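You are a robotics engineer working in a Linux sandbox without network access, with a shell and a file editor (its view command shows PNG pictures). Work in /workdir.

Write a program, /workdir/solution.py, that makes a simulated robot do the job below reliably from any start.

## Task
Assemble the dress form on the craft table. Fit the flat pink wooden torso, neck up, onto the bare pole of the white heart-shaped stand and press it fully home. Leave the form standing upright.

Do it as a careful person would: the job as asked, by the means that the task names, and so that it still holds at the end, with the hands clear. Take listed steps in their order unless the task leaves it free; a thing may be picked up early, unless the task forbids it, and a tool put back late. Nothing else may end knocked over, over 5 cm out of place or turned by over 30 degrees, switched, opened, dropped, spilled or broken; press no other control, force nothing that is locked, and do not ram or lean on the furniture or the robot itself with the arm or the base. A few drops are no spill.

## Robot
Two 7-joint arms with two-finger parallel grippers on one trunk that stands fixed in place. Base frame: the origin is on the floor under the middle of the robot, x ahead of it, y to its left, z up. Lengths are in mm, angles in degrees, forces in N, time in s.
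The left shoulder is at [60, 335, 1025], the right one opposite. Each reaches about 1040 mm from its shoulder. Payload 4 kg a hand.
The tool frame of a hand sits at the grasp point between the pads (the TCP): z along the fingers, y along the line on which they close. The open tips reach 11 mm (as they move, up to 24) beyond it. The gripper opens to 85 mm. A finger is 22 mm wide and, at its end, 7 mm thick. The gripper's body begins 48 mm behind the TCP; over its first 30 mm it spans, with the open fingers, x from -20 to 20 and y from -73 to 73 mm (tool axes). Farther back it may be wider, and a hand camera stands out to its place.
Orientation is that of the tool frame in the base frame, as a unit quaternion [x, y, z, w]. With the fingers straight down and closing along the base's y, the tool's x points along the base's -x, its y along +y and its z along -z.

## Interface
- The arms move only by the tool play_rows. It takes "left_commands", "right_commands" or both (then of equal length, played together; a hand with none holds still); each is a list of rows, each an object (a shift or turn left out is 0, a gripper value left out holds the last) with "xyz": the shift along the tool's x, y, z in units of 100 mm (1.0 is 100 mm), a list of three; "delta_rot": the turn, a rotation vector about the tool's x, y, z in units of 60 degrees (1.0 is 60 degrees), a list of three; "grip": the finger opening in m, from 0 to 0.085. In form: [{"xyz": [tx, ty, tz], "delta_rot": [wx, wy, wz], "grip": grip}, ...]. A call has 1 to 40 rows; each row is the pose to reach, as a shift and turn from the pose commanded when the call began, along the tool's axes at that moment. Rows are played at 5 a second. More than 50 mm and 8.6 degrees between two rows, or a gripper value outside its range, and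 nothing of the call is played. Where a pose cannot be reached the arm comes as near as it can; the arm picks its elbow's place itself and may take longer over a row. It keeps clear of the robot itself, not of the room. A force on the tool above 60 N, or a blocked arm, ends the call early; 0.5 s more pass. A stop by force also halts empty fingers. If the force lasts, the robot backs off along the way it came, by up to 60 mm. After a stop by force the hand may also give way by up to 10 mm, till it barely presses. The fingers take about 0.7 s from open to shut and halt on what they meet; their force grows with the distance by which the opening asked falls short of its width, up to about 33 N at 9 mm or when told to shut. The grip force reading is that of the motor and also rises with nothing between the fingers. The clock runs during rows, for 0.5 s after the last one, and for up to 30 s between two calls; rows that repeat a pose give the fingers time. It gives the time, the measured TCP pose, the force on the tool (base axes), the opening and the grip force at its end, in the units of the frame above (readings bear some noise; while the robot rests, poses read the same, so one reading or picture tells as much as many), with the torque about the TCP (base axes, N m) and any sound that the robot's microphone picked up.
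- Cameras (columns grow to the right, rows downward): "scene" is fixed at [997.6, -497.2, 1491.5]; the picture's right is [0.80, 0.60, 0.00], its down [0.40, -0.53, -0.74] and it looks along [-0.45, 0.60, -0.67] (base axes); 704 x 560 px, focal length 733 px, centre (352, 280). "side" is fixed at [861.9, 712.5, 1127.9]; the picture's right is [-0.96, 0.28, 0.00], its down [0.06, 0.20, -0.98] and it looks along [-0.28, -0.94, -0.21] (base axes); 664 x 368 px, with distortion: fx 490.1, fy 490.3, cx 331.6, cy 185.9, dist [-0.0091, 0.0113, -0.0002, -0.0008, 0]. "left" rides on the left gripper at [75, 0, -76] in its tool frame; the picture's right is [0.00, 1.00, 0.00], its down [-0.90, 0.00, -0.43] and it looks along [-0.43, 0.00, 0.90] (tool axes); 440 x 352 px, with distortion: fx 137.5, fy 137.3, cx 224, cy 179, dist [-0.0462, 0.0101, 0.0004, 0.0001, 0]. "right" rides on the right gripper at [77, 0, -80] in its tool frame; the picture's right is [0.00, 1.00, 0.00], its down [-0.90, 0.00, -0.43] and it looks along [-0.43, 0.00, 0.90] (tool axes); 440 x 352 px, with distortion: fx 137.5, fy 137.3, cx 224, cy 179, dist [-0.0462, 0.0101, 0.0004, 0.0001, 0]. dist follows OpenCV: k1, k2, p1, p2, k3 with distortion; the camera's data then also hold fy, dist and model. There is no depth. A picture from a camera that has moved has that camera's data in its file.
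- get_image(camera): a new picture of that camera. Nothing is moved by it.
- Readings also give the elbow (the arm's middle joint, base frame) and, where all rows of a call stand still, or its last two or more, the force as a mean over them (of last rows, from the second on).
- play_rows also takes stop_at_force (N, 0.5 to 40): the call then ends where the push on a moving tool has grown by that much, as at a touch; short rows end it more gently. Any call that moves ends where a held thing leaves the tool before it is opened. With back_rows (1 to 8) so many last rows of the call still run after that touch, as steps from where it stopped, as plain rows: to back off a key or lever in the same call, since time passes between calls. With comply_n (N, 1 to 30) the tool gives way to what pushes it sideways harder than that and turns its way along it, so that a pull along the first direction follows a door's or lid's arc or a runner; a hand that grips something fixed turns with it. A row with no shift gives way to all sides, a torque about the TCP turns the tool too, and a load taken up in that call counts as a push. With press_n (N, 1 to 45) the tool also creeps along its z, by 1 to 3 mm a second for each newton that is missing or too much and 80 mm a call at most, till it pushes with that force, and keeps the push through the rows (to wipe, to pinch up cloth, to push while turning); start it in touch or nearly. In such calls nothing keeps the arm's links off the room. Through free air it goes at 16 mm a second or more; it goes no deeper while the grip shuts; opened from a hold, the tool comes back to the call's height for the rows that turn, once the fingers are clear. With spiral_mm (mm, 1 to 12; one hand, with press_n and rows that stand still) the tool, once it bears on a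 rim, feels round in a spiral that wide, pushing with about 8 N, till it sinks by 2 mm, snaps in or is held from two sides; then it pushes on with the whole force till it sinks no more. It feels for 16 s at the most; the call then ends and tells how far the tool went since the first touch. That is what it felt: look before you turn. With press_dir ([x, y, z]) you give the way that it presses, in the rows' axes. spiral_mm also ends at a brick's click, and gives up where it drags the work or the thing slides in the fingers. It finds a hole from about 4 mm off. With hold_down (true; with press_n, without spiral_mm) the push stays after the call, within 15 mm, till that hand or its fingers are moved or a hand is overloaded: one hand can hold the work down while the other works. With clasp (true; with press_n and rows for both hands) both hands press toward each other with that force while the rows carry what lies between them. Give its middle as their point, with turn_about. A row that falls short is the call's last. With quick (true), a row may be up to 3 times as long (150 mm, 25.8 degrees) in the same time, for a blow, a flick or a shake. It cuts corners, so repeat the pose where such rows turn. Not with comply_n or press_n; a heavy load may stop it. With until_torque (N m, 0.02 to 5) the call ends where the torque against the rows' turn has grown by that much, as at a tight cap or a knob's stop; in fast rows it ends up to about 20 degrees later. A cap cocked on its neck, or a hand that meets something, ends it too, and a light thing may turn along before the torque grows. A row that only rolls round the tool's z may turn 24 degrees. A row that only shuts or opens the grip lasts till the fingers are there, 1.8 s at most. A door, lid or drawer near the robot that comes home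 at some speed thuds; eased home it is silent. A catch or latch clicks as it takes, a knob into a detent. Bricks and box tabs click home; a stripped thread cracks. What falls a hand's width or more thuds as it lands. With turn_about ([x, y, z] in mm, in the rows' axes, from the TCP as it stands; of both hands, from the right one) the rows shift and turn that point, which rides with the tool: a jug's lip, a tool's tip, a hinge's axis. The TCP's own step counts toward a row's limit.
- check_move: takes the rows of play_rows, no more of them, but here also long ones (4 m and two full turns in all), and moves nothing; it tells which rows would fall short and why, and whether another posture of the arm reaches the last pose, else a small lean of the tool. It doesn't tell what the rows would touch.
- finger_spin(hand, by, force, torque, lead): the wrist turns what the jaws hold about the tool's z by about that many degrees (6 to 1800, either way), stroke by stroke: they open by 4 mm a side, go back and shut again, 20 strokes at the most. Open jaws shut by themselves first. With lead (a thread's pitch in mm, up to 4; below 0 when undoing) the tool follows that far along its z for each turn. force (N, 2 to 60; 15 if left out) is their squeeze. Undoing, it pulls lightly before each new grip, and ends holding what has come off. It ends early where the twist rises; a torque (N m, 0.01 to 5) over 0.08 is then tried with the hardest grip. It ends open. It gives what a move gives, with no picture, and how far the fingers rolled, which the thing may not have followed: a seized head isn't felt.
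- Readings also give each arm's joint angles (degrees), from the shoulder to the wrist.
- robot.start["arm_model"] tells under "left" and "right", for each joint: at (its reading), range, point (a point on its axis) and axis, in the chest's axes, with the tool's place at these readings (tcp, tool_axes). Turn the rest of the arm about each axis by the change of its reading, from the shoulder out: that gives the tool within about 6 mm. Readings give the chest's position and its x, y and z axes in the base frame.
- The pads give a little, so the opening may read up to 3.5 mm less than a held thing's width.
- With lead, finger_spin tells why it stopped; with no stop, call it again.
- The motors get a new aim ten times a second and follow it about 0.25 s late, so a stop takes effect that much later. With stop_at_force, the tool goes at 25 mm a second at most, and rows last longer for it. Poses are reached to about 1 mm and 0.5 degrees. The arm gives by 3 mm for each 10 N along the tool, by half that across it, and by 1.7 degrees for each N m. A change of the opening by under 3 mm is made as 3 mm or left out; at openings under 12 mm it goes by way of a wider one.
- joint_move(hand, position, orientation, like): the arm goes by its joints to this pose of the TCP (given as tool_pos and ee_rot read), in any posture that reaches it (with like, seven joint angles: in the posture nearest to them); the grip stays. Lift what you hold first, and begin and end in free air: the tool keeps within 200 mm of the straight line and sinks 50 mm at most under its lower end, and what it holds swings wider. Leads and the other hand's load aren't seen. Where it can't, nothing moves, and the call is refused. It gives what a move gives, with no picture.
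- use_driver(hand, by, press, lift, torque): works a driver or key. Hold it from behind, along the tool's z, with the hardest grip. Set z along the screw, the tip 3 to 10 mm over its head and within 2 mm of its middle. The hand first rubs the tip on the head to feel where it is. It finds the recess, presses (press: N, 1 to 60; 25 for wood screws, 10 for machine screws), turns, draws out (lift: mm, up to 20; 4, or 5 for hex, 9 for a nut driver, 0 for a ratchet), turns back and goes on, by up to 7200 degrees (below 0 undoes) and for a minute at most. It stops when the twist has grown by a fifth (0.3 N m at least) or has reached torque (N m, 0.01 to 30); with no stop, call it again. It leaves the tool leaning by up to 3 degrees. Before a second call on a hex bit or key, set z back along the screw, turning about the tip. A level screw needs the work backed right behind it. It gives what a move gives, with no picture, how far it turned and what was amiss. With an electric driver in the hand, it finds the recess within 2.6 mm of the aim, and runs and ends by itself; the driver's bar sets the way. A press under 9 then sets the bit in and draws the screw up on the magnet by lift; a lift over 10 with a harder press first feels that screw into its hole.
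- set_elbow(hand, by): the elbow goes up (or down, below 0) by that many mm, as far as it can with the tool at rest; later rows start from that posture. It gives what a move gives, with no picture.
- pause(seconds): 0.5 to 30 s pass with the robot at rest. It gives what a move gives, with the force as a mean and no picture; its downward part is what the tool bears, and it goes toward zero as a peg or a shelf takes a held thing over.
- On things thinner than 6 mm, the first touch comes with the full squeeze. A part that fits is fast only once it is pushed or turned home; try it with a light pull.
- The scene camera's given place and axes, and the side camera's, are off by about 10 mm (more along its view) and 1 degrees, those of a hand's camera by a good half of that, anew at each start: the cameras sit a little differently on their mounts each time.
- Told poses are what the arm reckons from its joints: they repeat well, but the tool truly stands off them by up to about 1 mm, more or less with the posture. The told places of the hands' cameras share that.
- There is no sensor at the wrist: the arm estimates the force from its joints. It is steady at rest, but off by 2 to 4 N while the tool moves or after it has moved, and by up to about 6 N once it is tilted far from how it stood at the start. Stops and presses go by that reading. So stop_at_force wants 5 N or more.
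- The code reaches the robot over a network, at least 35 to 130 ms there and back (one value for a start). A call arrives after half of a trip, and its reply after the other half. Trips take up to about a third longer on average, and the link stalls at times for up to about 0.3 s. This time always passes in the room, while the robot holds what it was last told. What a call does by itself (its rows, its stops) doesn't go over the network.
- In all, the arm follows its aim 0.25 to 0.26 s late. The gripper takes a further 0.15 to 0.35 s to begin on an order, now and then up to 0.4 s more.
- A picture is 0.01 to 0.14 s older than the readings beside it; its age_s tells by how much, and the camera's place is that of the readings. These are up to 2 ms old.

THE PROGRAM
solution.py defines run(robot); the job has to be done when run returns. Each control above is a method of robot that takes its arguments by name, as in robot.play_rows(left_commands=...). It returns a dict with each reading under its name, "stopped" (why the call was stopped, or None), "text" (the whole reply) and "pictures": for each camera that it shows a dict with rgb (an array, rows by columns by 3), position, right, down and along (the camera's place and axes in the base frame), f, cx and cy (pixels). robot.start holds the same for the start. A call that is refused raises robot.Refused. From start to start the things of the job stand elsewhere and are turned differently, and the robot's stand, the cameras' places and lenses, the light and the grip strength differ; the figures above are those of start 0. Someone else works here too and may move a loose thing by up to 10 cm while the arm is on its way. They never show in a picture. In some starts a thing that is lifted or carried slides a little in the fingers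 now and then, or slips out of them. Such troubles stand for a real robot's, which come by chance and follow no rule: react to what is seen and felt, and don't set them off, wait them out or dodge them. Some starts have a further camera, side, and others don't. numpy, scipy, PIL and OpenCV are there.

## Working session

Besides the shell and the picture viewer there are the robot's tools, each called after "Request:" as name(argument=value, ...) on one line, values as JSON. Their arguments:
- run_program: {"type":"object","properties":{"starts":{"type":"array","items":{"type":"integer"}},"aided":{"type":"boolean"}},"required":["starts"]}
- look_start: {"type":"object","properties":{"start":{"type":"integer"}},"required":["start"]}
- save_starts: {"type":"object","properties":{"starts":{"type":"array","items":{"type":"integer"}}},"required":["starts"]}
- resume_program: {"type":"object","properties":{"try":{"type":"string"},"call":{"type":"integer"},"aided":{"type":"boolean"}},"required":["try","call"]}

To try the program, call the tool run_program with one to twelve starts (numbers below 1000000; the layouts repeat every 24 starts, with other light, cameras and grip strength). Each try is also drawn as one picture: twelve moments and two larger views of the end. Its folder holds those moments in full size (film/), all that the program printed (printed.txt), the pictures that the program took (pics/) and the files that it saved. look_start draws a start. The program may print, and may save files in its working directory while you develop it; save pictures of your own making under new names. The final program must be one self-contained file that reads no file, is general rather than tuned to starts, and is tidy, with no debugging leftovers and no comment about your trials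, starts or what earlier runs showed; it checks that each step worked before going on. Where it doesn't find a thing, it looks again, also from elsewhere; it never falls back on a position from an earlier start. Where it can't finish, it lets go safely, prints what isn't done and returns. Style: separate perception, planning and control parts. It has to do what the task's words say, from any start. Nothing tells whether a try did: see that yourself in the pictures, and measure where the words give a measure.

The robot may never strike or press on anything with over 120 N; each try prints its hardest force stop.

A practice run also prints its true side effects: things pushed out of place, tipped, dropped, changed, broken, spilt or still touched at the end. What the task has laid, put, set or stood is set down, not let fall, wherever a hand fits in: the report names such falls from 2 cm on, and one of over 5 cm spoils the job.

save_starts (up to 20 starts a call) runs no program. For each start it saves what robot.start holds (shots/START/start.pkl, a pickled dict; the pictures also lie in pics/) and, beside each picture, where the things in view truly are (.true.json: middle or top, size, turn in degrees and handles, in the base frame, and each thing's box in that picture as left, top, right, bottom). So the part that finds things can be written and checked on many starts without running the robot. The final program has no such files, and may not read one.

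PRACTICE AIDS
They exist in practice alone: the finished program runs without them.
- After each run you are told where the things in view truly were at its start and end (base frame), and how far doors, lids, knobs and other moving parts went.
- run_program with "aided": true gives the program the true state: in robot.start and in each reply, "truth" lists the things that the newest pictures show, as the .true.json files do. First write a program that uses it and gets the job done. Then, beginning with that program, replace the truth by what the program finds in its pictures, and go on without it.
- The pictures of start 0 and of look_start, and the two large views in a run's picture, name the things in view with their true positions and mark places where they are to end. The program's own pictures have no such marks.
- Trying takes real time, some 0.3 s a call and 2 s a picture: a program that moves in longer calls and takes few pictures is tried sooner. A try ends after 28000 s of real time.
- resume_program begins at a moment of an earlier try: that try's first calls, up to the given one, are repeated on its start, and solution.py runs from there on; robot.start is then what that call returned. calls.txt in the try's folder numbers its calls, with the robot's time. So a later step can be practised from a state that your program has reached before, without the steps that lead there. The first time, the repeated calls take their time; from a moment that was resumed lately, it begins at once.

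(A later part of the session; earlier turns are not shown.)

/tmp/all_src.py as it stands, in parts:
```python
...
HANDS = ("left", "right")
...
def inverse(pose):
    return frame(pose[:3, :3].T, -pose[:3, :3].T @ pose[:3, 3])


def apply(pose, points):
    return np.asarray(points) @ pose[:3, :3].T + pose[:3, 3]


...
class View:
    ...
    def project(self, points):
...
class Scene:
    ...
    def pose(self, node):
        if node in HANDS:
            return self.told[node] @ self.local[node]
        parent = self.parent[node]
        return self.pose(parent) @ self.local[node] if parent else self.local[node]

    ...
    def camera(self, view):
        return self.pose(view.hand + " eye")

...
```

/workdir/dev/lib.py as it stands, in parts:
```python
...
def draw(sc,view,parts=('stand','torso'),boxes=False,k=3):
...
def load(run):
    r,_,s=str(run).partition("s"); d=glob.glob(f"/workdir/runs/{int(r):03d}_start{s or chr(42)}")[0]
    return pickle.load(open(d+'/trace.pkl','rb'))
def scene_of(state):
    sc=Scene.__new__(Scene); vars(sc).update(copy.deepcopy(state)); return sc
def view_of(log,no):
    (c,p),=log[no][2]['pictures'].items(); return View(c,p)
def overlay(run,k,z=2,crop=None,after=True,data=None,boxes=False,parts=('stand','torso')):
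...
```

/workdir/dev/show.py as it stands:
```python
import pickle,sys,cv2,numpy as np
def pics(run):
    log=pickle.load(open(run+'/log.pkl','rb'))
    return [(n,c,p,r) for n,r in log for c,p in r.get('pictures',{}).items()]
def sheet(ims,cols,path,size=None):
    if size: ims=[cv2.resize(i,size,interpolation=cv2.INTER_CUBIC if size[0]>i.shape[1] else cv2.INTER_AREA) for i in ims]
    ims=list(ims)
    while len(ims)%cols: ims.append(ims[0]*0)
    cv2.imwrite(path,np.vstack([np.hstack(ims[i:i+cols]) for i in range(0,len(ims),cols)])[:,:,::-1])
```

```bash
cd /workdir; cat src/e_task.py; cat dev/lib.py dev/trace.py dev/build.sh dev/sm.py
```

```text
# ---------------------------------------------------------------------- task

class Job:
    """The steps of the assembly; each checks its outcome and raises Setback if it failed."""

    PRESS_FORCE, NECK_FORCE = 20.0, 32.0
    SEARCH_PLACES = ((800, 170), (960, 130), (690, 140), (850, 400))

    def __init__(self, robot):
        self.rig = Rig(robot)
        self.scene, self.planner = self.rig.scene, self.rig.planner
        self.handover = None        # the planned grasps by hand, and the torso's pose for them
        self.pressed_home = False

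    def pole_top(self):
        return apply(self.scene.pose("stand"), POLE_TOP * UP)

    def hole_offset(self):
        """Where the mouth of the hole is, from the top of the pole."""
        return self.scene.pose("torso")[:3, 3] - self.pole_top()

    def carrying(self, torso):
        """The tool's pose that brings the held torso to this pose."""
        return torso @ inverse(self.scene.local["torso"])

    def look(self, hand, parts=("stand", "torso")):
        """Takes a picture; returns which of the parts it shows."""
        view = self.rig.view(hand)
        return {part for part in parts if self.scene.track(view, part)}

    # Getting the torso into the hand that fits it

    def survey(self):
        """Looks over the table from more and more places until both parts are found."""
        seen = set()
        for x, y in self.SEARCH_PLACES:
            for hand, side in (("left", 1), ("right", -1)):
                self.rig.travel(hand, self.planner.lookout(hand, (x, side * y)), FULLY_OPEN)
                seen |= self.look(hand)
            if len(seen) == 2:
                return
        raise Setback("cannot find the " + " or the ".join({"stand", "torso"} - seen))

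    def close_on(self, hand, hold, grasp):
        """Shuts the fingers; backs out if the torso is not between them as planned."""
        if abs(self.rig.grip(hand, 0) - hold.width) > 4:
            self.rig.grip(hand, hold.opening)
            self.rig.move(hand, self.scene.pose(hand) @ shift(z=-70))
            raise Setback("the fingers did not close on the torso")
        self.scene.place("torso", hand, inverse(grasp), hold.doubt, hold.place)
        self.rig.hold = hold

    def pick(self, hand):
        """Lifts the torso off the table by its hips."""
        rig, scene = self.rig, self.scene
        for back in (110, 40, 40, 40):
            before = scene.pose("torso")
            plan = self.planner.pick(hand, before)
            if plan is None:
                raise Setback("the torso is out of reach")
            grasp = plan[1]
            rig.travel(hand, before @ grasp @ shift(z=-back), HIPS.opening)
            if "torso" not in self.look(hand):
                raise Setback("the torso is not where it was")
            if back < 50 and np.abs(to_step(inverse(before) @ scene.pose("torso"))).max() < 5:
                break
        else:
            raise Setback("the torso does not lie still")
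        tool = scene.pose("torso") @ grasp
        rig.move(hand, tool @ shift(z=-14))
        landed = rig.touch(hand, shift(z=-12) @ tool @ shift(z=-3))
        if not landed or scene.pose(hand)[2, 3] > tool[2, 3] + 5:
            rig.move(hand, tool @ shift(z=-70))
            raise Setback("the fingers did not come down on the table")
        scene.feel_table(hand)
        growth = tip_reach(HIP_WIDTH) - tip_reach(scene.gap[hand])
        rig.move(hand, shift(z=scene.pose(hand)[2, 3] + growth - tool[2, 3]) @ tool)
        self.close_on(hand, HIPS, grasp)
        rig.move(hand, shift(z=30) @ scene.pose(hand), 12)

    def lay_down(self, hand, torso):
        """Lays the torso, held by its hips, flat on the table at this pose."""
        rig, scene = self.rig, self.scene
        tool = self.carrying(torso)
        rig.travel(hand, shift(z=20) @ tool)
        rig.touch(hand, shift(z=-8) @ tool)
        rig.hold = None
        scene.forget("torso")
        rig.grip(hand, HIPS.opening)
        rig.move(hand, scene.pose(hand) @ shift(z=-80))

    def fetch(self):
        """Finds both parts and picks the torso up, first laying it elsewhere if need be."""
        scene, planner = self.scene, self.planner
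        self.survey()
        plan = planner.roles(scene.pose("torso"))
        if plan is None:
            return self.relay()
        _, giver, grasps = plan
        self.handover = grasps, planner.meeting(grasps)
        taker = OTHER[giver]
        self.rig.travel(taker, self.handover[1] @ grasps[taker] @ shift(z=-90), FACES.opening)
        self.pick(giver)

    def relay(self):
        """Whichever hand reaches the torso lays it where the job can be done from."""
        for hand in HANDS:
            plan = self.planner.pick(hand, self.scene.pose("torso"))
            for place in self.planner.halfway() if plan else ():
                if self.planner.pick(hand, place):
                    self.pick(hand)
                    return self.lay_down(hand, place)
        raise Setback("the parts are out of reach")

    def pass_over(self, hold):
        """The free hand takes the torso with this hold, then the other lets go."""
        rig, scene, giver = self.rig, self.scene, self.rig.holder()
        taker, (grasps, meeting) = OTHER[giver], self.handover
        grasp = grasps[taker]
        rig.travel(giver, self.carrying(meeting))
        self.look(giver, ["stand"])
        rig.travel(taker, meeting @ grasp @ shift(z=-50), hold.opening)
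        scene.loosen("torso", rig.hold.doubt, rig.hold.place)
        self.look(taker, ["torso"])
        rig.move(taker, scene.pose("torso") @ grasp, 12)
        self.close_on(taker, hold, grasp)
        rig.grip(giver, FULLY_OPEN)
        rig.move(giver, scene.pose(giver) @ shift(z=-60))
        self.look(giver)

    # Fitting it

    def watch(self):
        """Measures the hole against the pole anew, with each hand's camera across the other's."""
        scene, holder = self.scene, self.rig.holder()
        scene.loosen("torso", (1.5, 1.5, 0.3, 0.1, 0.1, 2.5), FACES.place)
        scene.loosen("stand", (1.5, 1.5, 0, 0, 0, 1))
        scene.loosen(OTHER[holder], (1, 1, 1, 0.1, 0.1, 0.1))
        across, along = self.rig.view(OTHER[holder]), self.rig.view(holder)
        if not scene.track(across, "stand"):
            raise Setback("the stand is not where it was")
        if not scene.track(across, "torso"):
            scene.loosen("torso", (5, 5, 0, 0, 0, 12), FACES.place)
            if not scene.track(across, "torso"):
                raise Setback("the torso is not in the fingers as it was")
        for part in ("stand", "torso"):
            scene.fit(along, part)

    def over_pole(self, heading, rise, offset=(0, 0)):
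        """The tool's pose with the torso neck up, its hole this far from the pole's top."""
        grasp = inverse(self.scene.local["torso"])
        return upright(self.pole_top() + [*offset, rise], heading, grasp) @ grasp

    def present(self):
        """Brings the torso neck up over the pole, and the free hand's camera beside it."""
        rig, scene, holder = self.rig, self.scene, self.rig.holder()
        viewer = OTHER[holder]
        for _ in range(4):
            plan = self.planner.fitting(holder, [(0, inverse(scene.local["torso"]))])
            if plan is None:
                raise Setback("the stand is out of reach with this grasp")
            heading, top = plan[2], self.pole_top()
            side = 1 if viewer == "left" else -1
            aside = side * max(side * top[1] + 230, side * scene.pose(holder)[1, 3] + 120)
            rig.travel(viewer, self.planner.lookout(viewer, (top[0], aside)), FULLY_OPEN)
            if "stand" not in self.look(viewer, ["stand"]):
                self.seek_stand(viewer)
            if np.linalg.norm(self.pole_top() - top) > 20:
                continue
            rig.travel(holder, self.over_pole(heading, 25))
            for _, tool in self.planner.viewpoints(viewer, heading):
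                if self.planner.clearance(viewer, tool, FULLY_OPEN) > 25:
                    rig.travel(viewer, tool)
                    break
            self.watch()
            if np.linalg.norm(self.pole_top() - top) < 20:
                return heading
        raise Setback("the stand does not stay in its place")

    def seek_stand(self, hand):
        """Looks round the stand's last place, from high above the held torso."""
        for offset in ((0, 60), (0, -60), (-100, 0), (100, 0)):
            tool = self.planner.lookout(hand, self.pole_top()[:2] + offset, 380)
            if self.planner.clearance(hand, tool, FULLY_OPEN) > 25:
                self.rig.travel(hand, tool)
                if self.look(hand, ["stand"]):
                    return
        raise Setback("cannot find the stand")

    def thread(self, heading):
        """Taps the torso lightly onto the pole until the pole slides into the hole."""
        rig, holder, search, top = self.rig, self.rig.holder(), TapSearch(), self.pole_top()
        rig.move(holder, self.over_pole(heading, 6), 6)
        for _ in range(18):
            self.watch()
            if np.linalg.norm(self.pole_top() - top) > 15:
                raise Setback("the stand was moved")
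            offset = search.best()
            rig.move(holder, self.over_pole(heading, 2.5, offset), 3)
            for depth in (3, 6, 9):
                rig.push(holder, self.over_pole(heading, -depth, offset))
                if self.hole_offset()[2] > 1.6 - depth:
                    break
            else:
                self.watch()
                if self.hole_offset()[2] < -6 and np.linalg.norm(self.hole_offset()[:2]) < 1.8:
                    return
            search.missed(self.hole_offset()[:2])
            rig.push(holder, shift(z=5 - self.hole_offset()[2]) @ self.scene.pose(holder), 3)
        raise Setback("the pole does not find the hole")

    def press(self, hand, limit):
        """Pushes straight down until the fit snaps or the force is reached, then eases off."""
        rig = self.rig
        heard, start, rest = len(rig.sounds), self.scene.pose(hand), rig.force(hand)[2]
        for travel in np.arange(12, limit + 14, 4):
            rig.push(hand, shift(z=-travel) @ start)
            self.pressed_home = any("snap" in s or "click" in s for s in rig.sounds[heard:])
            sunk = start[2, 3] - self.scene.pose(hand)[2, 3]
            force = rig.force(hand)[2] - rest
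            if self.pressed_home or force > limit or sunk > 9:
                break
        rig.push(hand, shift(z=-sunk) @ start, 4)
        return force

    def fit_torso(self):
        """Sets the torso on the pole, presses it home and lets go."""
        rig, scene, holder = self.rig, self.scene, self.rig.holder()
        if np.linalg.norm(self.hole_offset()) < 20:
            rig.move(holder, shift(z=25 - self.hole_offset()[2]) @ scene.pose(holder), 6)
        self.thread(self.present())
        self.press(holder, self.PRESS_FORCE)
        heading = bearing(scene.pose(holder)[:3, 2])
        seated = upright(self.pole_top() - HOLE_DEPTH * UP, heading, inverse(scene.local["torso"]))
        scene.place("torso", "stand", inverse(scene.pose("stand")) @ seated, (0.5, 3, 0.5, 1.5, 4, 1.5))
        rig.hold = None
        rig.grip(holder, FACES.opening)
        rig.move(holder, scene.pose(holder) @ shift(z=-70), 12)

    def press_neck(self):
        """Presses on the neck with the side of the closed fingers, which cannot slip off it."""
        rig, scene = self.rig, self.scene
        neck = apply(scene.pose("torso"), [0, TORSO_LENGTH, 0])
        options = []
        for hand in HANDS:
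            heading = bearing(neck - scene.pose(hand)[:3, 3])
            tool = shift(*neck) @ pointing(heading, 8, 180) @ shift(x=-11, z=1 - tip_reach(0))
            options.append((self.planner.strain(hand, tool) + scene.pose(hand)[2, 0] * 5, hand, tool))
        _, hand, tool = cheapest(options)
        rig.travel(hand, shift(z=15) @ tool, 0)
        rig.move(hand, shift(z=2) @ tool, 5)
        if self.press(hand, self.NECK_FORCE) > self.NECK_FORCE - 4:
            self.pressed_home = True
        rig.move(hand, shift(z=15) @ tool, 5)
        rig.move(hand, shift(z=15) @ tool @ shift(z=-80))

    def inspect(self):
        """Whether the form stands upright with the torso home on its pole."""
        seen = [self.look(hand) for hand in HANDS]
        torso = self.scene.pose("torso")
        if (not all(any(part in parts for parts in seen) for part in PLATES)
                or self.hole_offset()[2] > -8 or angle_between(torso[:3, 1], UP) > 8):
            self.scene.forget("torso")
            self.pressed_home = False
            raise Setback("the torso is not on the pole")
        return self.pressed_home

    # The whole job

    def put_back(self):
        """Lays a held torso flat on the table again."""
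        rig, scene, holder = self.rig, self.scene, self.rig.holder()
        if rig.hold is FACES:
            rig.move(holder, shift(z=25) @ scene.pose(holder), 8)
            grasps = {holder: inverse(scene.local["torso"]), OTHER[holder]: hip_grasp(15)}
            self.handover = grasps, self.planner.meeting(grasps)
            side = 1 if holder == "right" else -1
            rig.travel(OTHER[holder], self.planner.lookout(OTHER[holder], (800, side * 350)))
            self.pass_over(HIPS)
            rig.travel(holder, self.planner.lookout(holder, (800, -side * 250)))
        for place in self.planner.halfway():
            if self.planner.pick(rig.holder(), place):
                return self.lay_down(rig.holder(), place)
        raise Setback("no place to lay the torso down")

    def advance(self):
        """Does the next step that the state of things calls for; returns whether all is done."""
        if self.rig.hold is FACES:
            self.fit_torso()
        elif self.rig.hold is HIPS:
            self.pass_over(FACES)
        elif self.scene.parent.get("torso") != "stand":
            self.fetch()
        elif self.inspect():
            return True
        else:
            self.press_neck()
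        return False

    def withdraw(self):
        for hand in HANDS:
            self.rig.move(hand, self.planner.drawn_in(
                hand, shift(z=40) @ self.scene.pose(hand) @ shift(z=-90)))

    def assemble(self):
        setbacks, stuck = [], 0
        for _ in range(40):
            try:
                if stuck >= 2 and self.rig.hold:
                    self.put_back()
                elif self.advance():
                    self.withdraw()
                    return print("The dress form is assembled.")
                stuck = 0
            except Setback as setback:
                print("Setback:", setback)
                setbacks.append(setback)
                stuck += 1
                if len(setbacks) >= 12 or stuck >= 4:
                    break
        print("Not done: the torso is not pressed home on the pole.")


def run(robot):
    Job(robot).assemble()
import sys,glob,pickle,time
src=''.join(open(f).read() for f in sorted(glob.glob('/workdir/src/[a-e]_*.py')))
exec(compile(src,'/tmp/all_src.py','exec')); open('/tmp/all_src.py','w').write(src)
from show import sheet
np.set_printoptions(precision=2,suppress=True,linewidth=200)
def draw(sc,view,parts=('stand','torso'),boxes=False,k=3):
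    im=cv2.resize(view.rgb.astype('u1'),None,fx=k,fy=k,interpolation=cv2.INTER_CUBIC)
    def P(uv): return tuple(np.rint(((uv+.5)*k-.5)*16).astype(int).tolist())
    for part in parts:
        if not sc.knows(part): continue
        pose=inverse(sc.camera(view))@sc.pose(part)
        e=visible_edges(view,part,pose,sc.screens(view,part))
        for uv,g in zip(view.project(apply(pose,e.points)),e.group):
            cv2.circle(im,P(uv),14,[(0,255,0),(255,255,0),(0,255,255),(255,0,255),(0,0,255),(0,0,255)][g],-1,cv2.LINE_AA,4)
    if boxes:
        for T,B in sc.screens(view,'torso'):
            for b in B+[[2],[-2]]:
                c=np.array(list(itertools.product(*b.T)))
                for i in range(8):
                    for j in (1,2,4):
                        if not i&j:
                            q=apply(T,np.linspace(c[i],c[i|j],12)); q=q[view.shows(q,-30)]
                            uv=view.project(q)
                            for a,bb in zip(uv,uv[1:]): cv2.line(im,P(a),P(bb),(0,200,255),1,cv2.LINE_AA,4)
    return im
def load(run):
    r,_,s=str(run).partition("s"); d=glob.glob(f"/workdir/runs/{int(r):03d}_start{s or chr(42)}")[0]
    return pickle.load(open(d+'/trace.pkl','rb'))
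def scene_of(state):
    sc=Scene.__new__(Scene); vars(sc).update(copy.deepcopy(state)); return sc
def view_of(log,no):
    (c,p),=log[no][2]['pictures'].items(); return View(c,p)
def overlay(run,k,z=2,crop=None,after=True,data=None,boxes=False,parts=('stand','torso')):
    log,fits=data or load(run); no,cam,part,r,a,b=fits[k]
    sc=scene_of(b if after else a); v=view_of(log,no)
    im=draw(sc,v,k=z,boxes=boxes,parts=parts)
    if crop is not None:
        c=v.project(apply(inverse(sc.camera(v))@sc.pose(crop[0]),crop[1])); w,h=crop[2:]
        im=cv2.getRectSubPix(im,(w,h),tuple(((c+.5)*z).round()-.5))
    cv2.putText(im,f'{run}/{k} #{no} {cam} {part} {r and round(r,2)}',(5,18),0,.55,(255,255,255),2)
    return im


# ======================= development tracing (not part of the final program)
import pickle, time, traceback
_run = run
np.set_printoptions(precision=2, suppress=True, linewidth=220)
class _Tap:
    def __init__(s, r):
        s._r = r; s.start = r.start; s.Refused = r.Refused; s.log = [('start', {}, r.start)]; s.t = 0; s.n = 0
    def __getattr__(s, name):
        f = getattr(s._r, name)
        def call(**kw):
            try: rep = f(**kw)
            except s.Refused as e:
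                print('      REFUSED', name, e); s.log.append((name, kw, str(e))); raise
            s.log.append((name, kw, rep)); s.n += 1; s.t = rep.get('t', s.t)
            if name == 'check_move':
                if 'fall short' in rep['text']: print('      check:', rep['text'][:230].replace('\n', ' '))
            elif name != 'get_image':
                h = kw.get('hand') or ('left' if 'left_commands' in kw else 'right')
                print('   #%d t%.1f %s %s x%d' % (s.n, s.t, name[:5], h, len(kw.get(h + '_commands', []))), rep[h + '_tool_pos'], 'F', rep[h + '_wrist_force'], 'gap', rep[h + '_finger_gap'], rep[h + '_finger_force'], 'q', np.round(rep[h + '_joint angles']).astype(int).tolist(), rep.get('heard') or '', (rep['stopped'] or '')[:90])
            for t in rep.get('truth', []) if name == 'get_image' else []:
                if t['name'][:6] in ('heart-', 'pink t'): print('        truth', t['name'][:5], t.get('centre'), t.get('yaw'), t.get('tilt'))
            return rep
        return call
_fits = []
def _wrap():
    fit = Scene.fit
    def traced(s, view, part, *a, **k):
        before = s.pose(part); snap = copy.deepcopy(s)
        r = fit(s, view, part, *a, **k); T = s.pose(part)
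        if not hasattr(view, 'no'): view.no = len(_T.log) - 1 - [n == 'get_image' and kw['camera'] == view.hand for n, kw, _ in _T.log[::-1]].index(True)
        _fits.append((view.no, view.hand, part, r, vars(snap), vars(copy.deepcopy(s))))
        if r is not None: print('      fit %d #%d %s %s %.2f' % (len(_fits) - 1, view.no, view.hand, part, r), apply(T, MIDDLES[part]), 'yaw %.1f' % bearing(T[:, 0]), 'moved', to_step(inverse(before) @ T), s.parent[part], 'table %.1f' % s.pose('table')[2, 3])
        return r
    Scene.fit = traced
    for name in [n for n in vars(Job) if callable(getattr(Job, n)) and n not in ('__init__', 'pole_top', 'hole_offset', 'over_pole', 'carrying', 'look', 'watch', 'advance', 'assemble', 'close_on')]:
        def mk(f, name):
            def g(s, *a, **k):
                print('>>', name, [x for x in a if isinstance(x, (str, float, int))], 't%.1f' % _T.t)
                try: r = f(s, *a, **k)
                except Setback as e: print('<< SETBACK', name, e); raise
                return r
            return g
        setattr(Job, name, mk(getattr(Job, name), name))
    push = Rig.push
    def tpush(s, *a, **k):
        push(s, *a, **k); sc = s.scene
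        if s.hold: print('        hole-pole', sc.pose('torso')[:3, 3] - apply(sc.pose('stand'), POLE_TOP * UP), 'tilt %.1f' % angle_between(sc.pose('torso')[:3, 1], UP))
    Rig.push = tpush
    watch = Job.watch
    def twatch(s):
        watch(s); g = inverse(s.scene.local['torso']); o = s.hole_offset()
        print('      WATCH off', o, 'in torso xz', (o @ s.scene.pose('torso')[:3, :3])[[0, 2]], 'grasp', g[:2, 3], 'dip %.1f' % np.degrees(np.arcsin(-g[1, 2])))
    Job.watch = twatch
    missed = TapSearch.missed
    def tmissed(s, o): print('      MISS', o, 'aimed', s.best()); missed(s, o)
    TapSearch.missed = tmissed
    global spot
    sp = spot
    def spot(*a, **k):
        r = sp(*a, **k); v = a[0]
        print('      spot', v.hand, a[2], [(*np.round(apply(T, MIDDLES[a[2]])[:2]).tolist(), round(float(np.median(look_up(v.pink, v.project(apply(inverse(a[1]) @ shift(z=a[3]) @ T, inside(TORSO.points)))))), 2)) for T in r]); return r
def run(robot):
    global _T
    _T = _Tap(robot); _wrap()
    try: _run(_T)
    except Exception: traceback.print_exc(file=__import__('sys').stdout)
    finally:
        print('END t', _T.t, 'calls', _T.n)
        pickle.dump((_T.log, _fits), open('trace.pkl', 'wb'))
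#!/bin/bash
cd /workdir; cat src/[a-e]_*.py > solution.py; [ "$1" = final ] || cat dev/trace.py >> solution.py; python -m py_compile solution.py && wc -l solution.py
import sys,glob,re
def summ(d):
    L=open(d+'/printed.txt').read().splitlines()
    miss=sum('MISS' in l for l in L); jm=sum(' joint ' in l[:25] for l in L); chk=sum('check:' in l for l in L)
    w=[l for l in L if 'WATCH' in l]
    print(d.split('/')[-1],'miss',miss,'jm',jm,'chk',chk,L[-1] if L else '', '|', w[-1].strip()[6:] if w else '')
    for l in L:
        if any(k in l for k in('Setback:','Not done','Error','REFUSED','thud','press_neck','>> relay','>> put_back','>> seek')): print('     ',l.strip()[:170])
a=int(sys.argv[1]); b=int(sys.argv[2]) if len(sys.argv)>2 else 999
for d in sorted(glob.glob('/workdir/runs/*')):
    if a<=int(d.split('/')[-1][:3])<=b: summ(d)
```

```bash
cd /workdir/dev; grep -E "WATCH|MISS|truth|SETBACK|>>" ../runs/019_start4/printed.txt | head -90 | cut -c1-190; cat > /tmp/v.py <<'E'
from lib import *
ims=[]
for run in ('19s1','19s2','19s4','18'):
    d=load(run); log,fits=d
    ks=[k for k,f in enumerate(fits) if f[2]=='torso' and f[3] and f[5]['parent'].get('torso') in HANDS and f[1]!=f[5]['parent']['torso'] and abs(scene_of(f[5]).pose('torso')[2,1])>0.95]
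    print(run,ks[:5],len(ks))
    try: ims.append(overlay(run,ks[2],2,data=d))
    except Exception as e: print(e)
cv2.imwrite('/tmp/a.png',np.vstack([np.hstack(ims[:2]),np.hstack([ims[2],ims[-1]])])[...,::-1])
E
PYTHONPATH=. python /tmp/v.py
```

```text
>> fetch [] t0.0
>> survey [] t0.0
        truth heart [934.0, -27.0, 812.0] -124.0 0
        truth pink  [823.0, 130.0, 766.0] -90.0 90
        truth heart [934.0, -27.0, 812.0] -124.0 0
        truth pink  [823.0, 130.0, 766.0] -90.0 90
>> pick ['left'] t16.9
        truth heart [934.0, -27.0, 812.0] -124.0 0
        truth pink  [823.0, 130.0, 766.0] -90.0 90
        truth heart [934.0, -27.0, 812.0] -124.0 0
        truth pink  [823.0, 130.0, 766.0] -90.0 90
>> pass_over [] t35.7
        truth heart [934.0, -27.0, 812.0] -124.0 0
        truth pink  [810.0, 139.0, 852.0] -104.0 90
        truth heart [934.0, -27.0, 812.0] -124.0 0
        truth pink  [810.0, 139.0, 852.0] -104.0 90
        truth heart [934.0, -27.0, 812.0] -124.0 0
        truth pink  [810.0, 139.0, 850.0] -104.0 90
>> fit_torso [] t45.3
>> present [] t45.3
        truth heart [934.0, -27.0, 812.0] -124.0 0
        truth pink  [810.0, 139.0, 850.0] -104.0 90
        truth heart [934.0, -27.0, 812.0] -124.0 0
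        truth pink  [937.0, -28.0, 944.0] -140.0 0
        truth heart [934.0, -27.0, 812.0] -124.0 0
        truth pink  [937.0, -28.0, 944.0] -140.0 0
      WATCH off [-0.42 -1.22 23.25] in torso xz [-0.95  0.51] grasp [-3.17 67.52] dip 26.4
>> thread [np.float64(39.392979460704325)] t58.2
        truth heart [934.0, -27.0, 812.0] -124.0 0
        truth pink  [938.0, -27.0, 926.0] -141.0 0
        truth heart [934.0, -27.0, 812.0] -124.0 0
        truth pink  [938.0, -27.0, 926.0] -141.0 0
      WATCH off [-0.07 -0.49  4.45] in torso xz [-0.32  0.3 ] grasp [-1.3  67.79] dip 27.1
      MISS [-0.37  0.37] aimed [0. 0.]
        truth heart [934.0, -27.0, 812.0] -124.0 0
        truth pink  [939.0, -27.0, 925.0] -141.0 1
        truth heart [934.0, -27.0, 812.0] -124.0 0
        truth pink  [939.0, -27.0, 925.0] -141.0 1
      WATCH off [-0.04 -0.33  2.95] in torso xz [-0.21  0.21] grasp [-0.8  68.37] dip 27.4
      MISS [ 0.85 -0.21] aimed [ 0.1 -0.1]
        truth heart [934.0, -27.0, 812.0] -124.0 0
        truth pink  [940.0, -27.0, 925.0] -141.0 1
        truth heart [934.0, -27.0, 812.0] -124.0 0
        truth pink  [940.0, -27.0, 926.0] -141.0 1
      WATCH off [ 0.59 -1.26  3.46] in torso xz [-0.35  1.35] grasp [-0.35 68.78] dip 27.3
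      MISS [0.02 0.06] aimed [ 0.  -0.1]
        truth heart [934.0, -27.0, 812.0] -124.0 0
        truth pink  [940.0, -27.0, 926.0] -140.0 1
        truth heart [934.0, -27.0, 812.0] -124.0 0
        truth pink  [940.0, -27.0, 926.0] -140.0 1
      WATCH off [ 0.01 -0.71  4.11] in torso xz [-0.45  0.52] grasp [ 0.03 68.59] dip 27.3
      MISS [ 0.12 -0.09] aimed [ 0.  -0.3]
        truth heart [934.0, -27.0, 812.0] -124.0 0
        truth pink  [940.0, -27.0, 926.0] -140.0 1
        truth heart [934.0, -27.0, 812.0] -124.0 0
        truth pink  [940.0, -27.0, 926.0] -140.0 1
      WATCH off [ 0.8  -0.68  3.46] in torso xz [0.19 1.01] grasp [ 0.17 68.96] dip 27.6
      MISS [0.36 0.08] aimed [-0.3 -0.4]
        truth heart [934.0, -27.0, 812.0] -124.0 0
        truth pink  [940.0, -26.0, 926.0] -140.0 1
        truth heart [934.0, -27.0, 812.0] -124.0 0
        truth pink  [940.0, -26.0, 926.0] -140.0 1
      WATCH off [ 0.56 -0.07  3.52] in torso xz [0.39 0.39] grasp [ 0.51 68.55] dip 27.6
      MISS [-0.18  0.53] aimed [-0.3 -0.4]
        truth heart [934.0, -27.0, 812.0] -124.0 0
        truth pink  [940.0, -27.0, 925.0] -141.0 1
        truth heart [934.0, -27.0, 812.0] -124.0 0
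        truth pink  [940.0, -27.0, 925.0] -141.0 1
      WATCH off [-0.18 -0.52  2.78] in torso xz [-0.44  0.28] grasp [ 0.99 68.91] dip 28.0
      MISS [ 0.34 -0.28] aimed [-0.3 -0.4]
        truth heart [934.0, -27.0, 812.0] -124.0 0
        truth pink  [941.0, -26.0, 926.0] -141.0 2
        truth heart [934.0, -27.0, 812.0] -124.0 0
        truth pink  [941.0, -26.0, 926.0] -141.0 2
      WATCH off [ 0.93 -1.11  3.77] in torso xz [-0.01  1.45] grasp [ 1.02 68.75] dip 27.7
      MISS [-0.28  0.06] aimed [-0.4 -0.4]
        truth heart [934.0, -27.0, 812.0] -124.0 0
        truth pink  [940.0, -27.0, 926.0] -141.0 2
        truth heart [934.0, -27.0, 812.0] -124.0 0
        truth pink  [940.0, -27.0, 926.0] -141.0 2
      WATCH off [-0.6  -1.07  3.77] in torso xz [-1.13  0.42] grasp [ 1.39 68.84] dip 27.9
      MISS [-0.36  0.07] aimed [-0.4 -0.5]
        truth heart [934.0, -27.0, 812.0] -124.0 0
        truth pink  [940.0, -27.0, 925.0] -141.0 2
        truth heart [934.0, -27.0, 812.0] -124.0 0
        truth pink  [940.0, -27.0, 925.0] -141.0 2
      WATCH off [-0.07 -1.01  2.8 ] in torso xz [-0.68  0.72] grasp [ 1.46 69.18] dip 28.0
      MISS [ 0.15 -0.4 ] aimed [-0.3 -0.6]
        truth heart [934.0, -27.0, 812.0] -124.0 0
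        truth pink  [941.0, -26.0, 925.0] -141.0 2Traceback (most recent call last):
  File "/tmp/v.py", line 1, in <module>
    from lib import *
  File "/workdir/dev/lib.py", line 3, in <module>
    exec(compile(src,'/tmp/all_src.py','exec')); open('/tmp/all_src.py','w').write(src)
    ~~~~^^^^^^^^^^^^^^^^^^^^^^^^^^^^^^^^^^^^^^^
  File "/tmp/all_src.py", line 13, in <module>
    import cv2
ModuleNotFoundError: No module named 'cv2'
```

View /tmp/a.png

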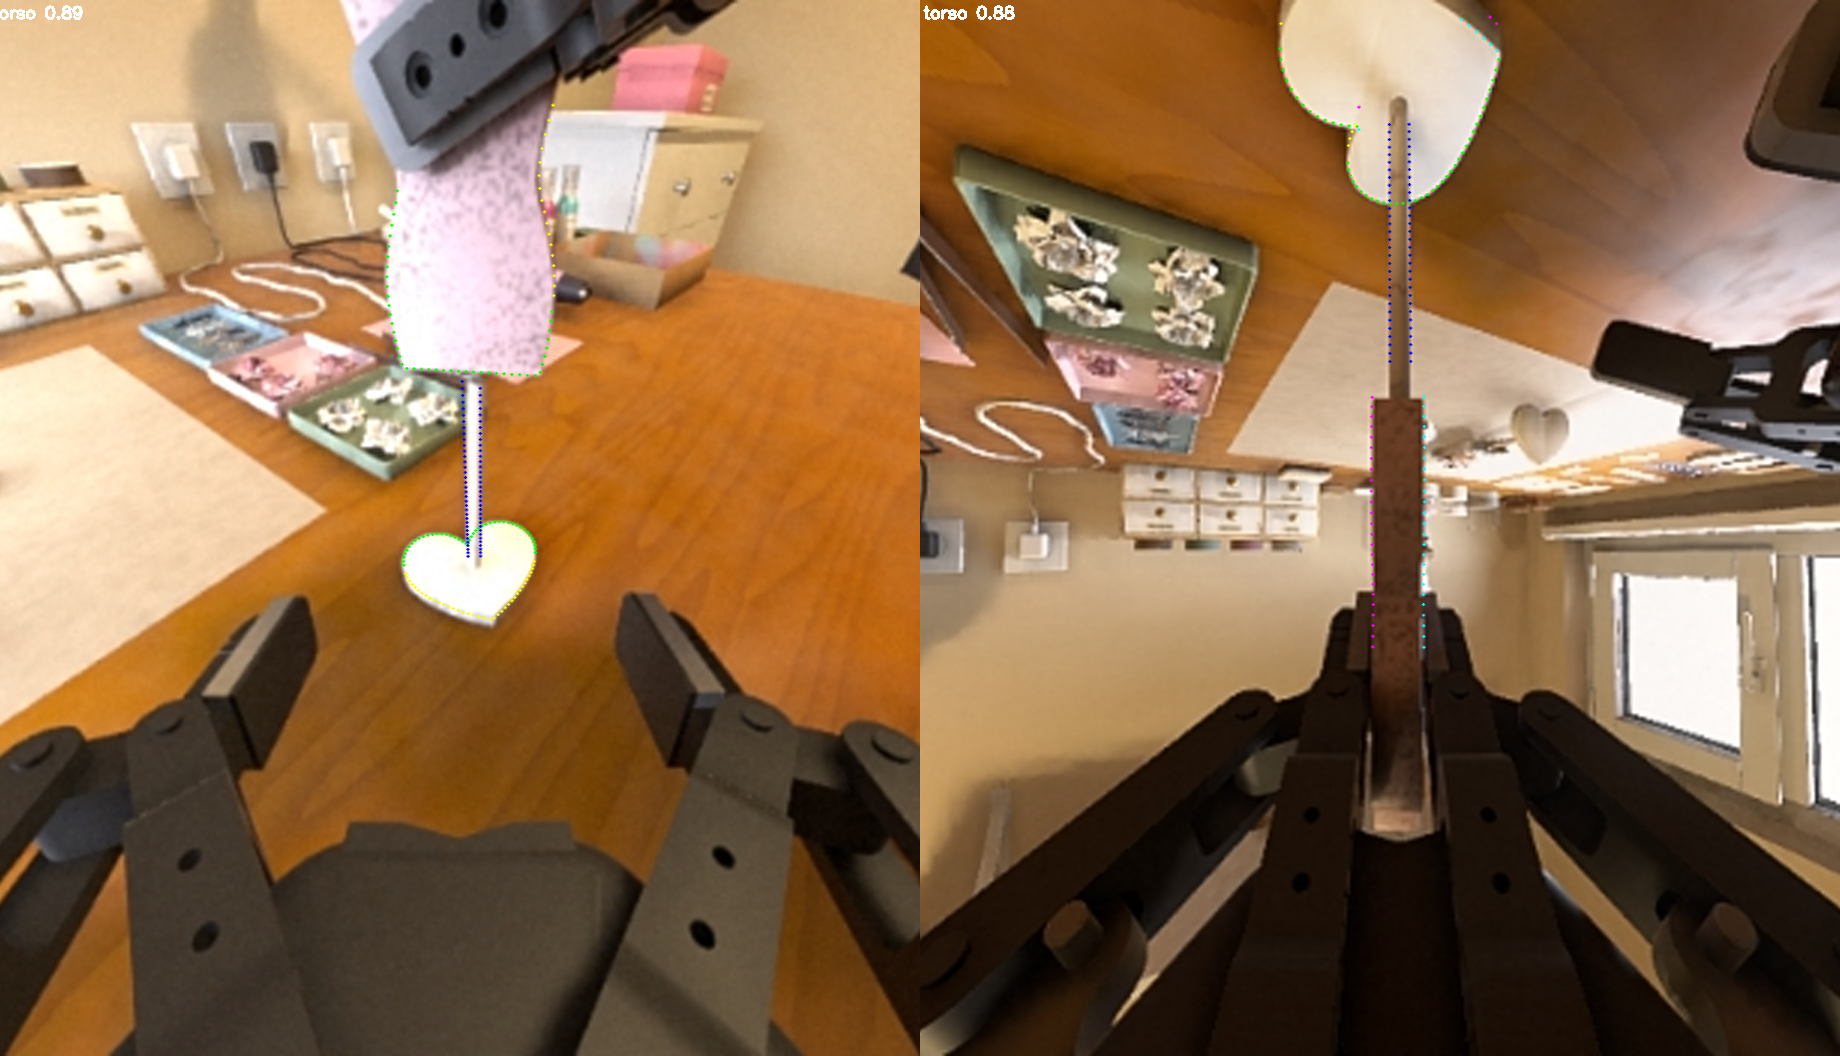

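```bash
cd /workdir/dev; echo $PYTHONPATH; cp /tmp/v.py v.py; python v.py
```

```text
19s1 [22, 26, 30, 34, 38] 156
19s2 [38, 49, 53, 57, 61] 37
19s4 [14, 18, 22, 26, 30] 38
18 [17, 21, 25, 29, 33] 13
```

View /tmp/a.png

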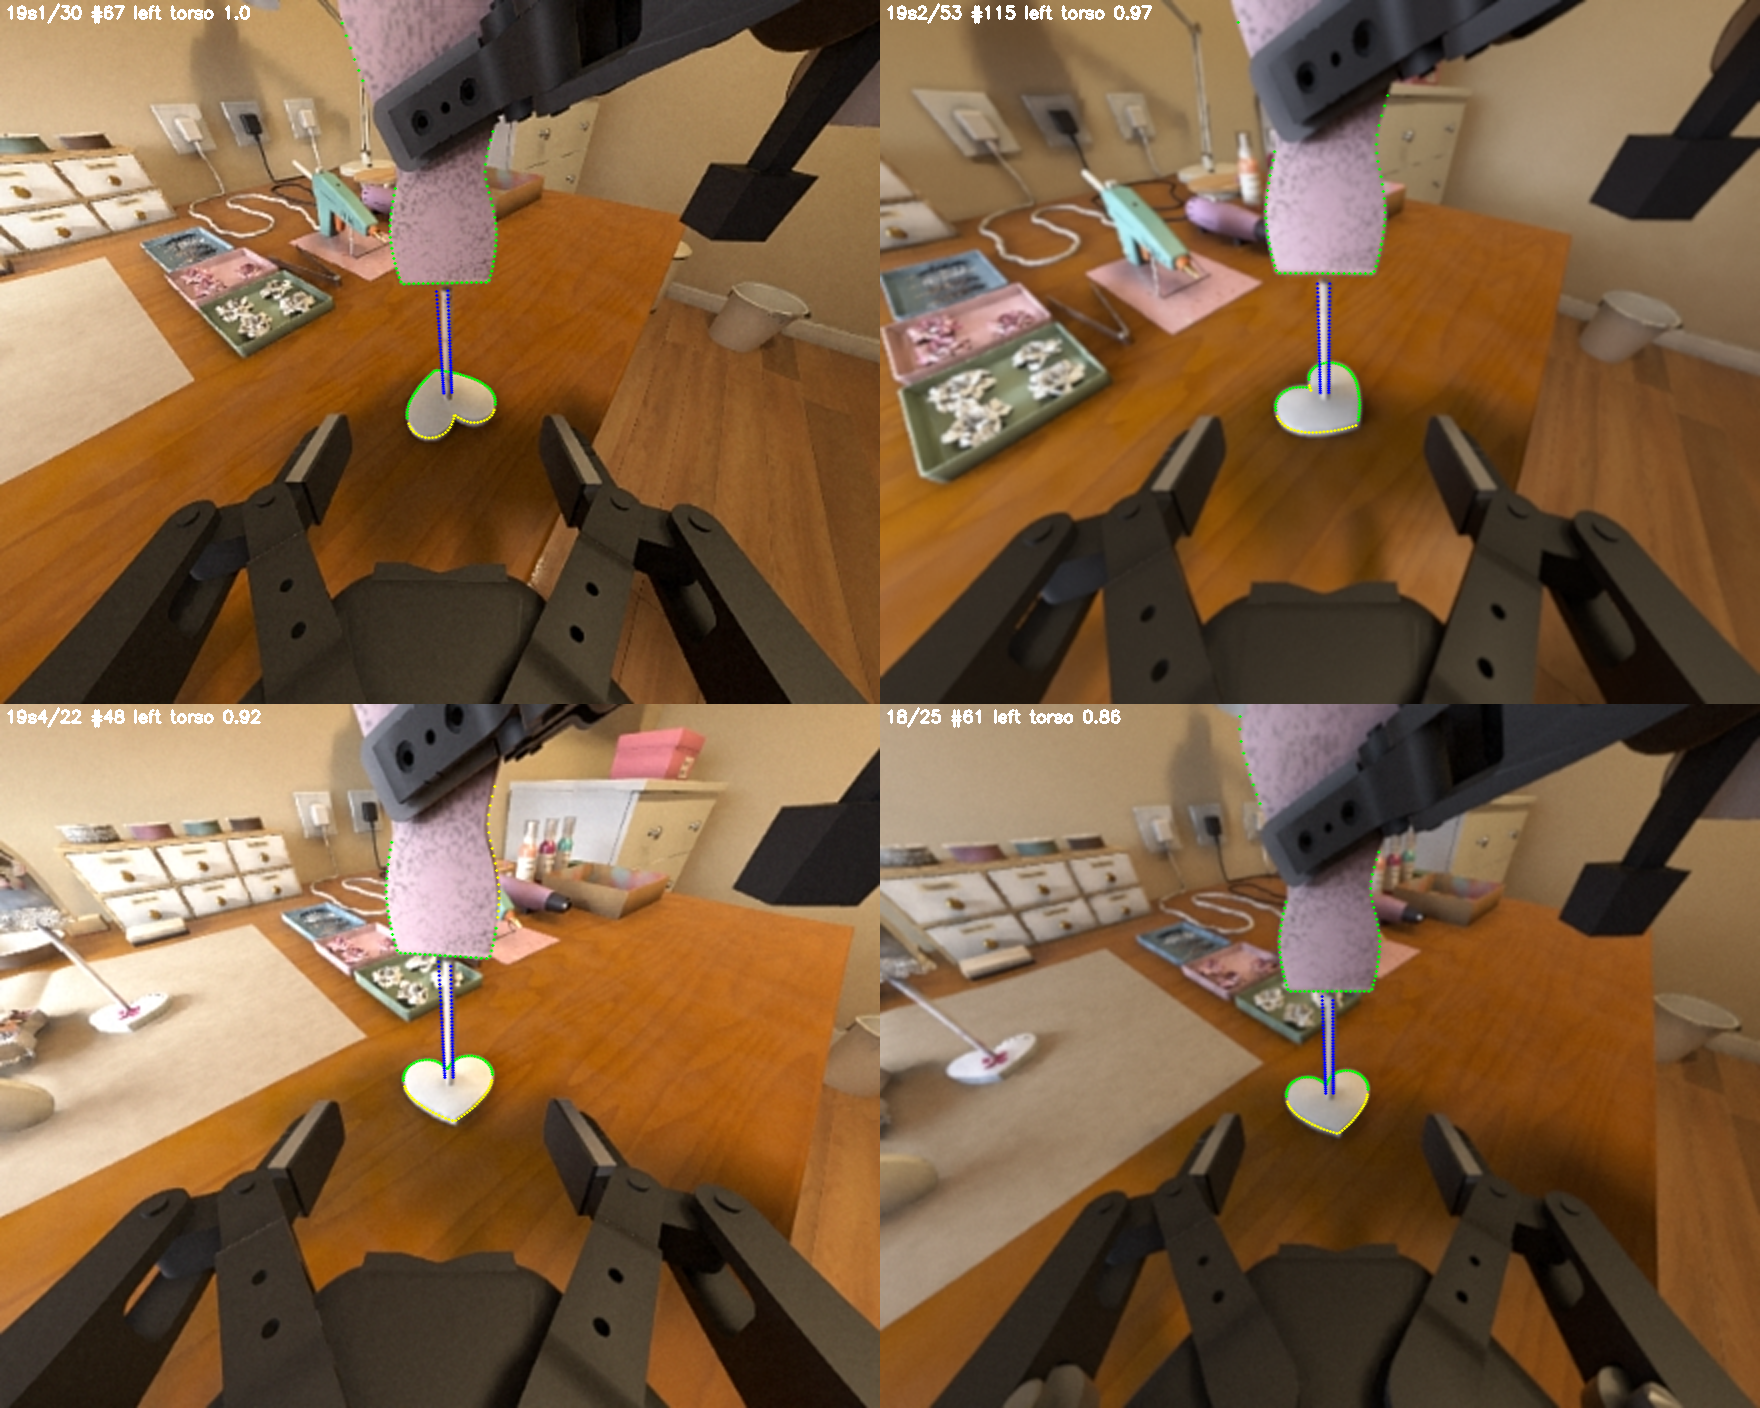

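```bash
cd /workdir/dev; cat > v.py <<'E'
from lib import *
ims=[]
for run,sel in (('19s4',(0,1,5,12)),('19s1',(0,1,5,12))):
    d=load(run); log,fits=d
    ks=[k for k,f in enumerate(fits) if f[2]=='torso' and f[3] and f[5]['parent'].get('torso') in HANDS and f[1]!=f[5]['parent']['torso'] and abs(scene_of(f[5]).pose('torso')[2,1])>0.95]
    row=[]
    for i in sel:
        k=ks[i]; no,cam=fits[k][:2]; sc=scene_of(fits[k+2][5]); v=view_of(log,no)
        z=6; im=draw(sc,v,k=z)
        c=v.project(apply(inverse(sc.camera(v))@sc.pose('stand'),[0,0,95]))
        row.append(cv2.getRectSubPix(im,(460,800),tuple(((c+.5)*z).round()-.5)))
    ims.append(np.hstack(row))
cv2.imwrite('/tmp/a.png',np.vstack(ims)[...,::-1])
E
python v.py
```

```text
(no output)
```

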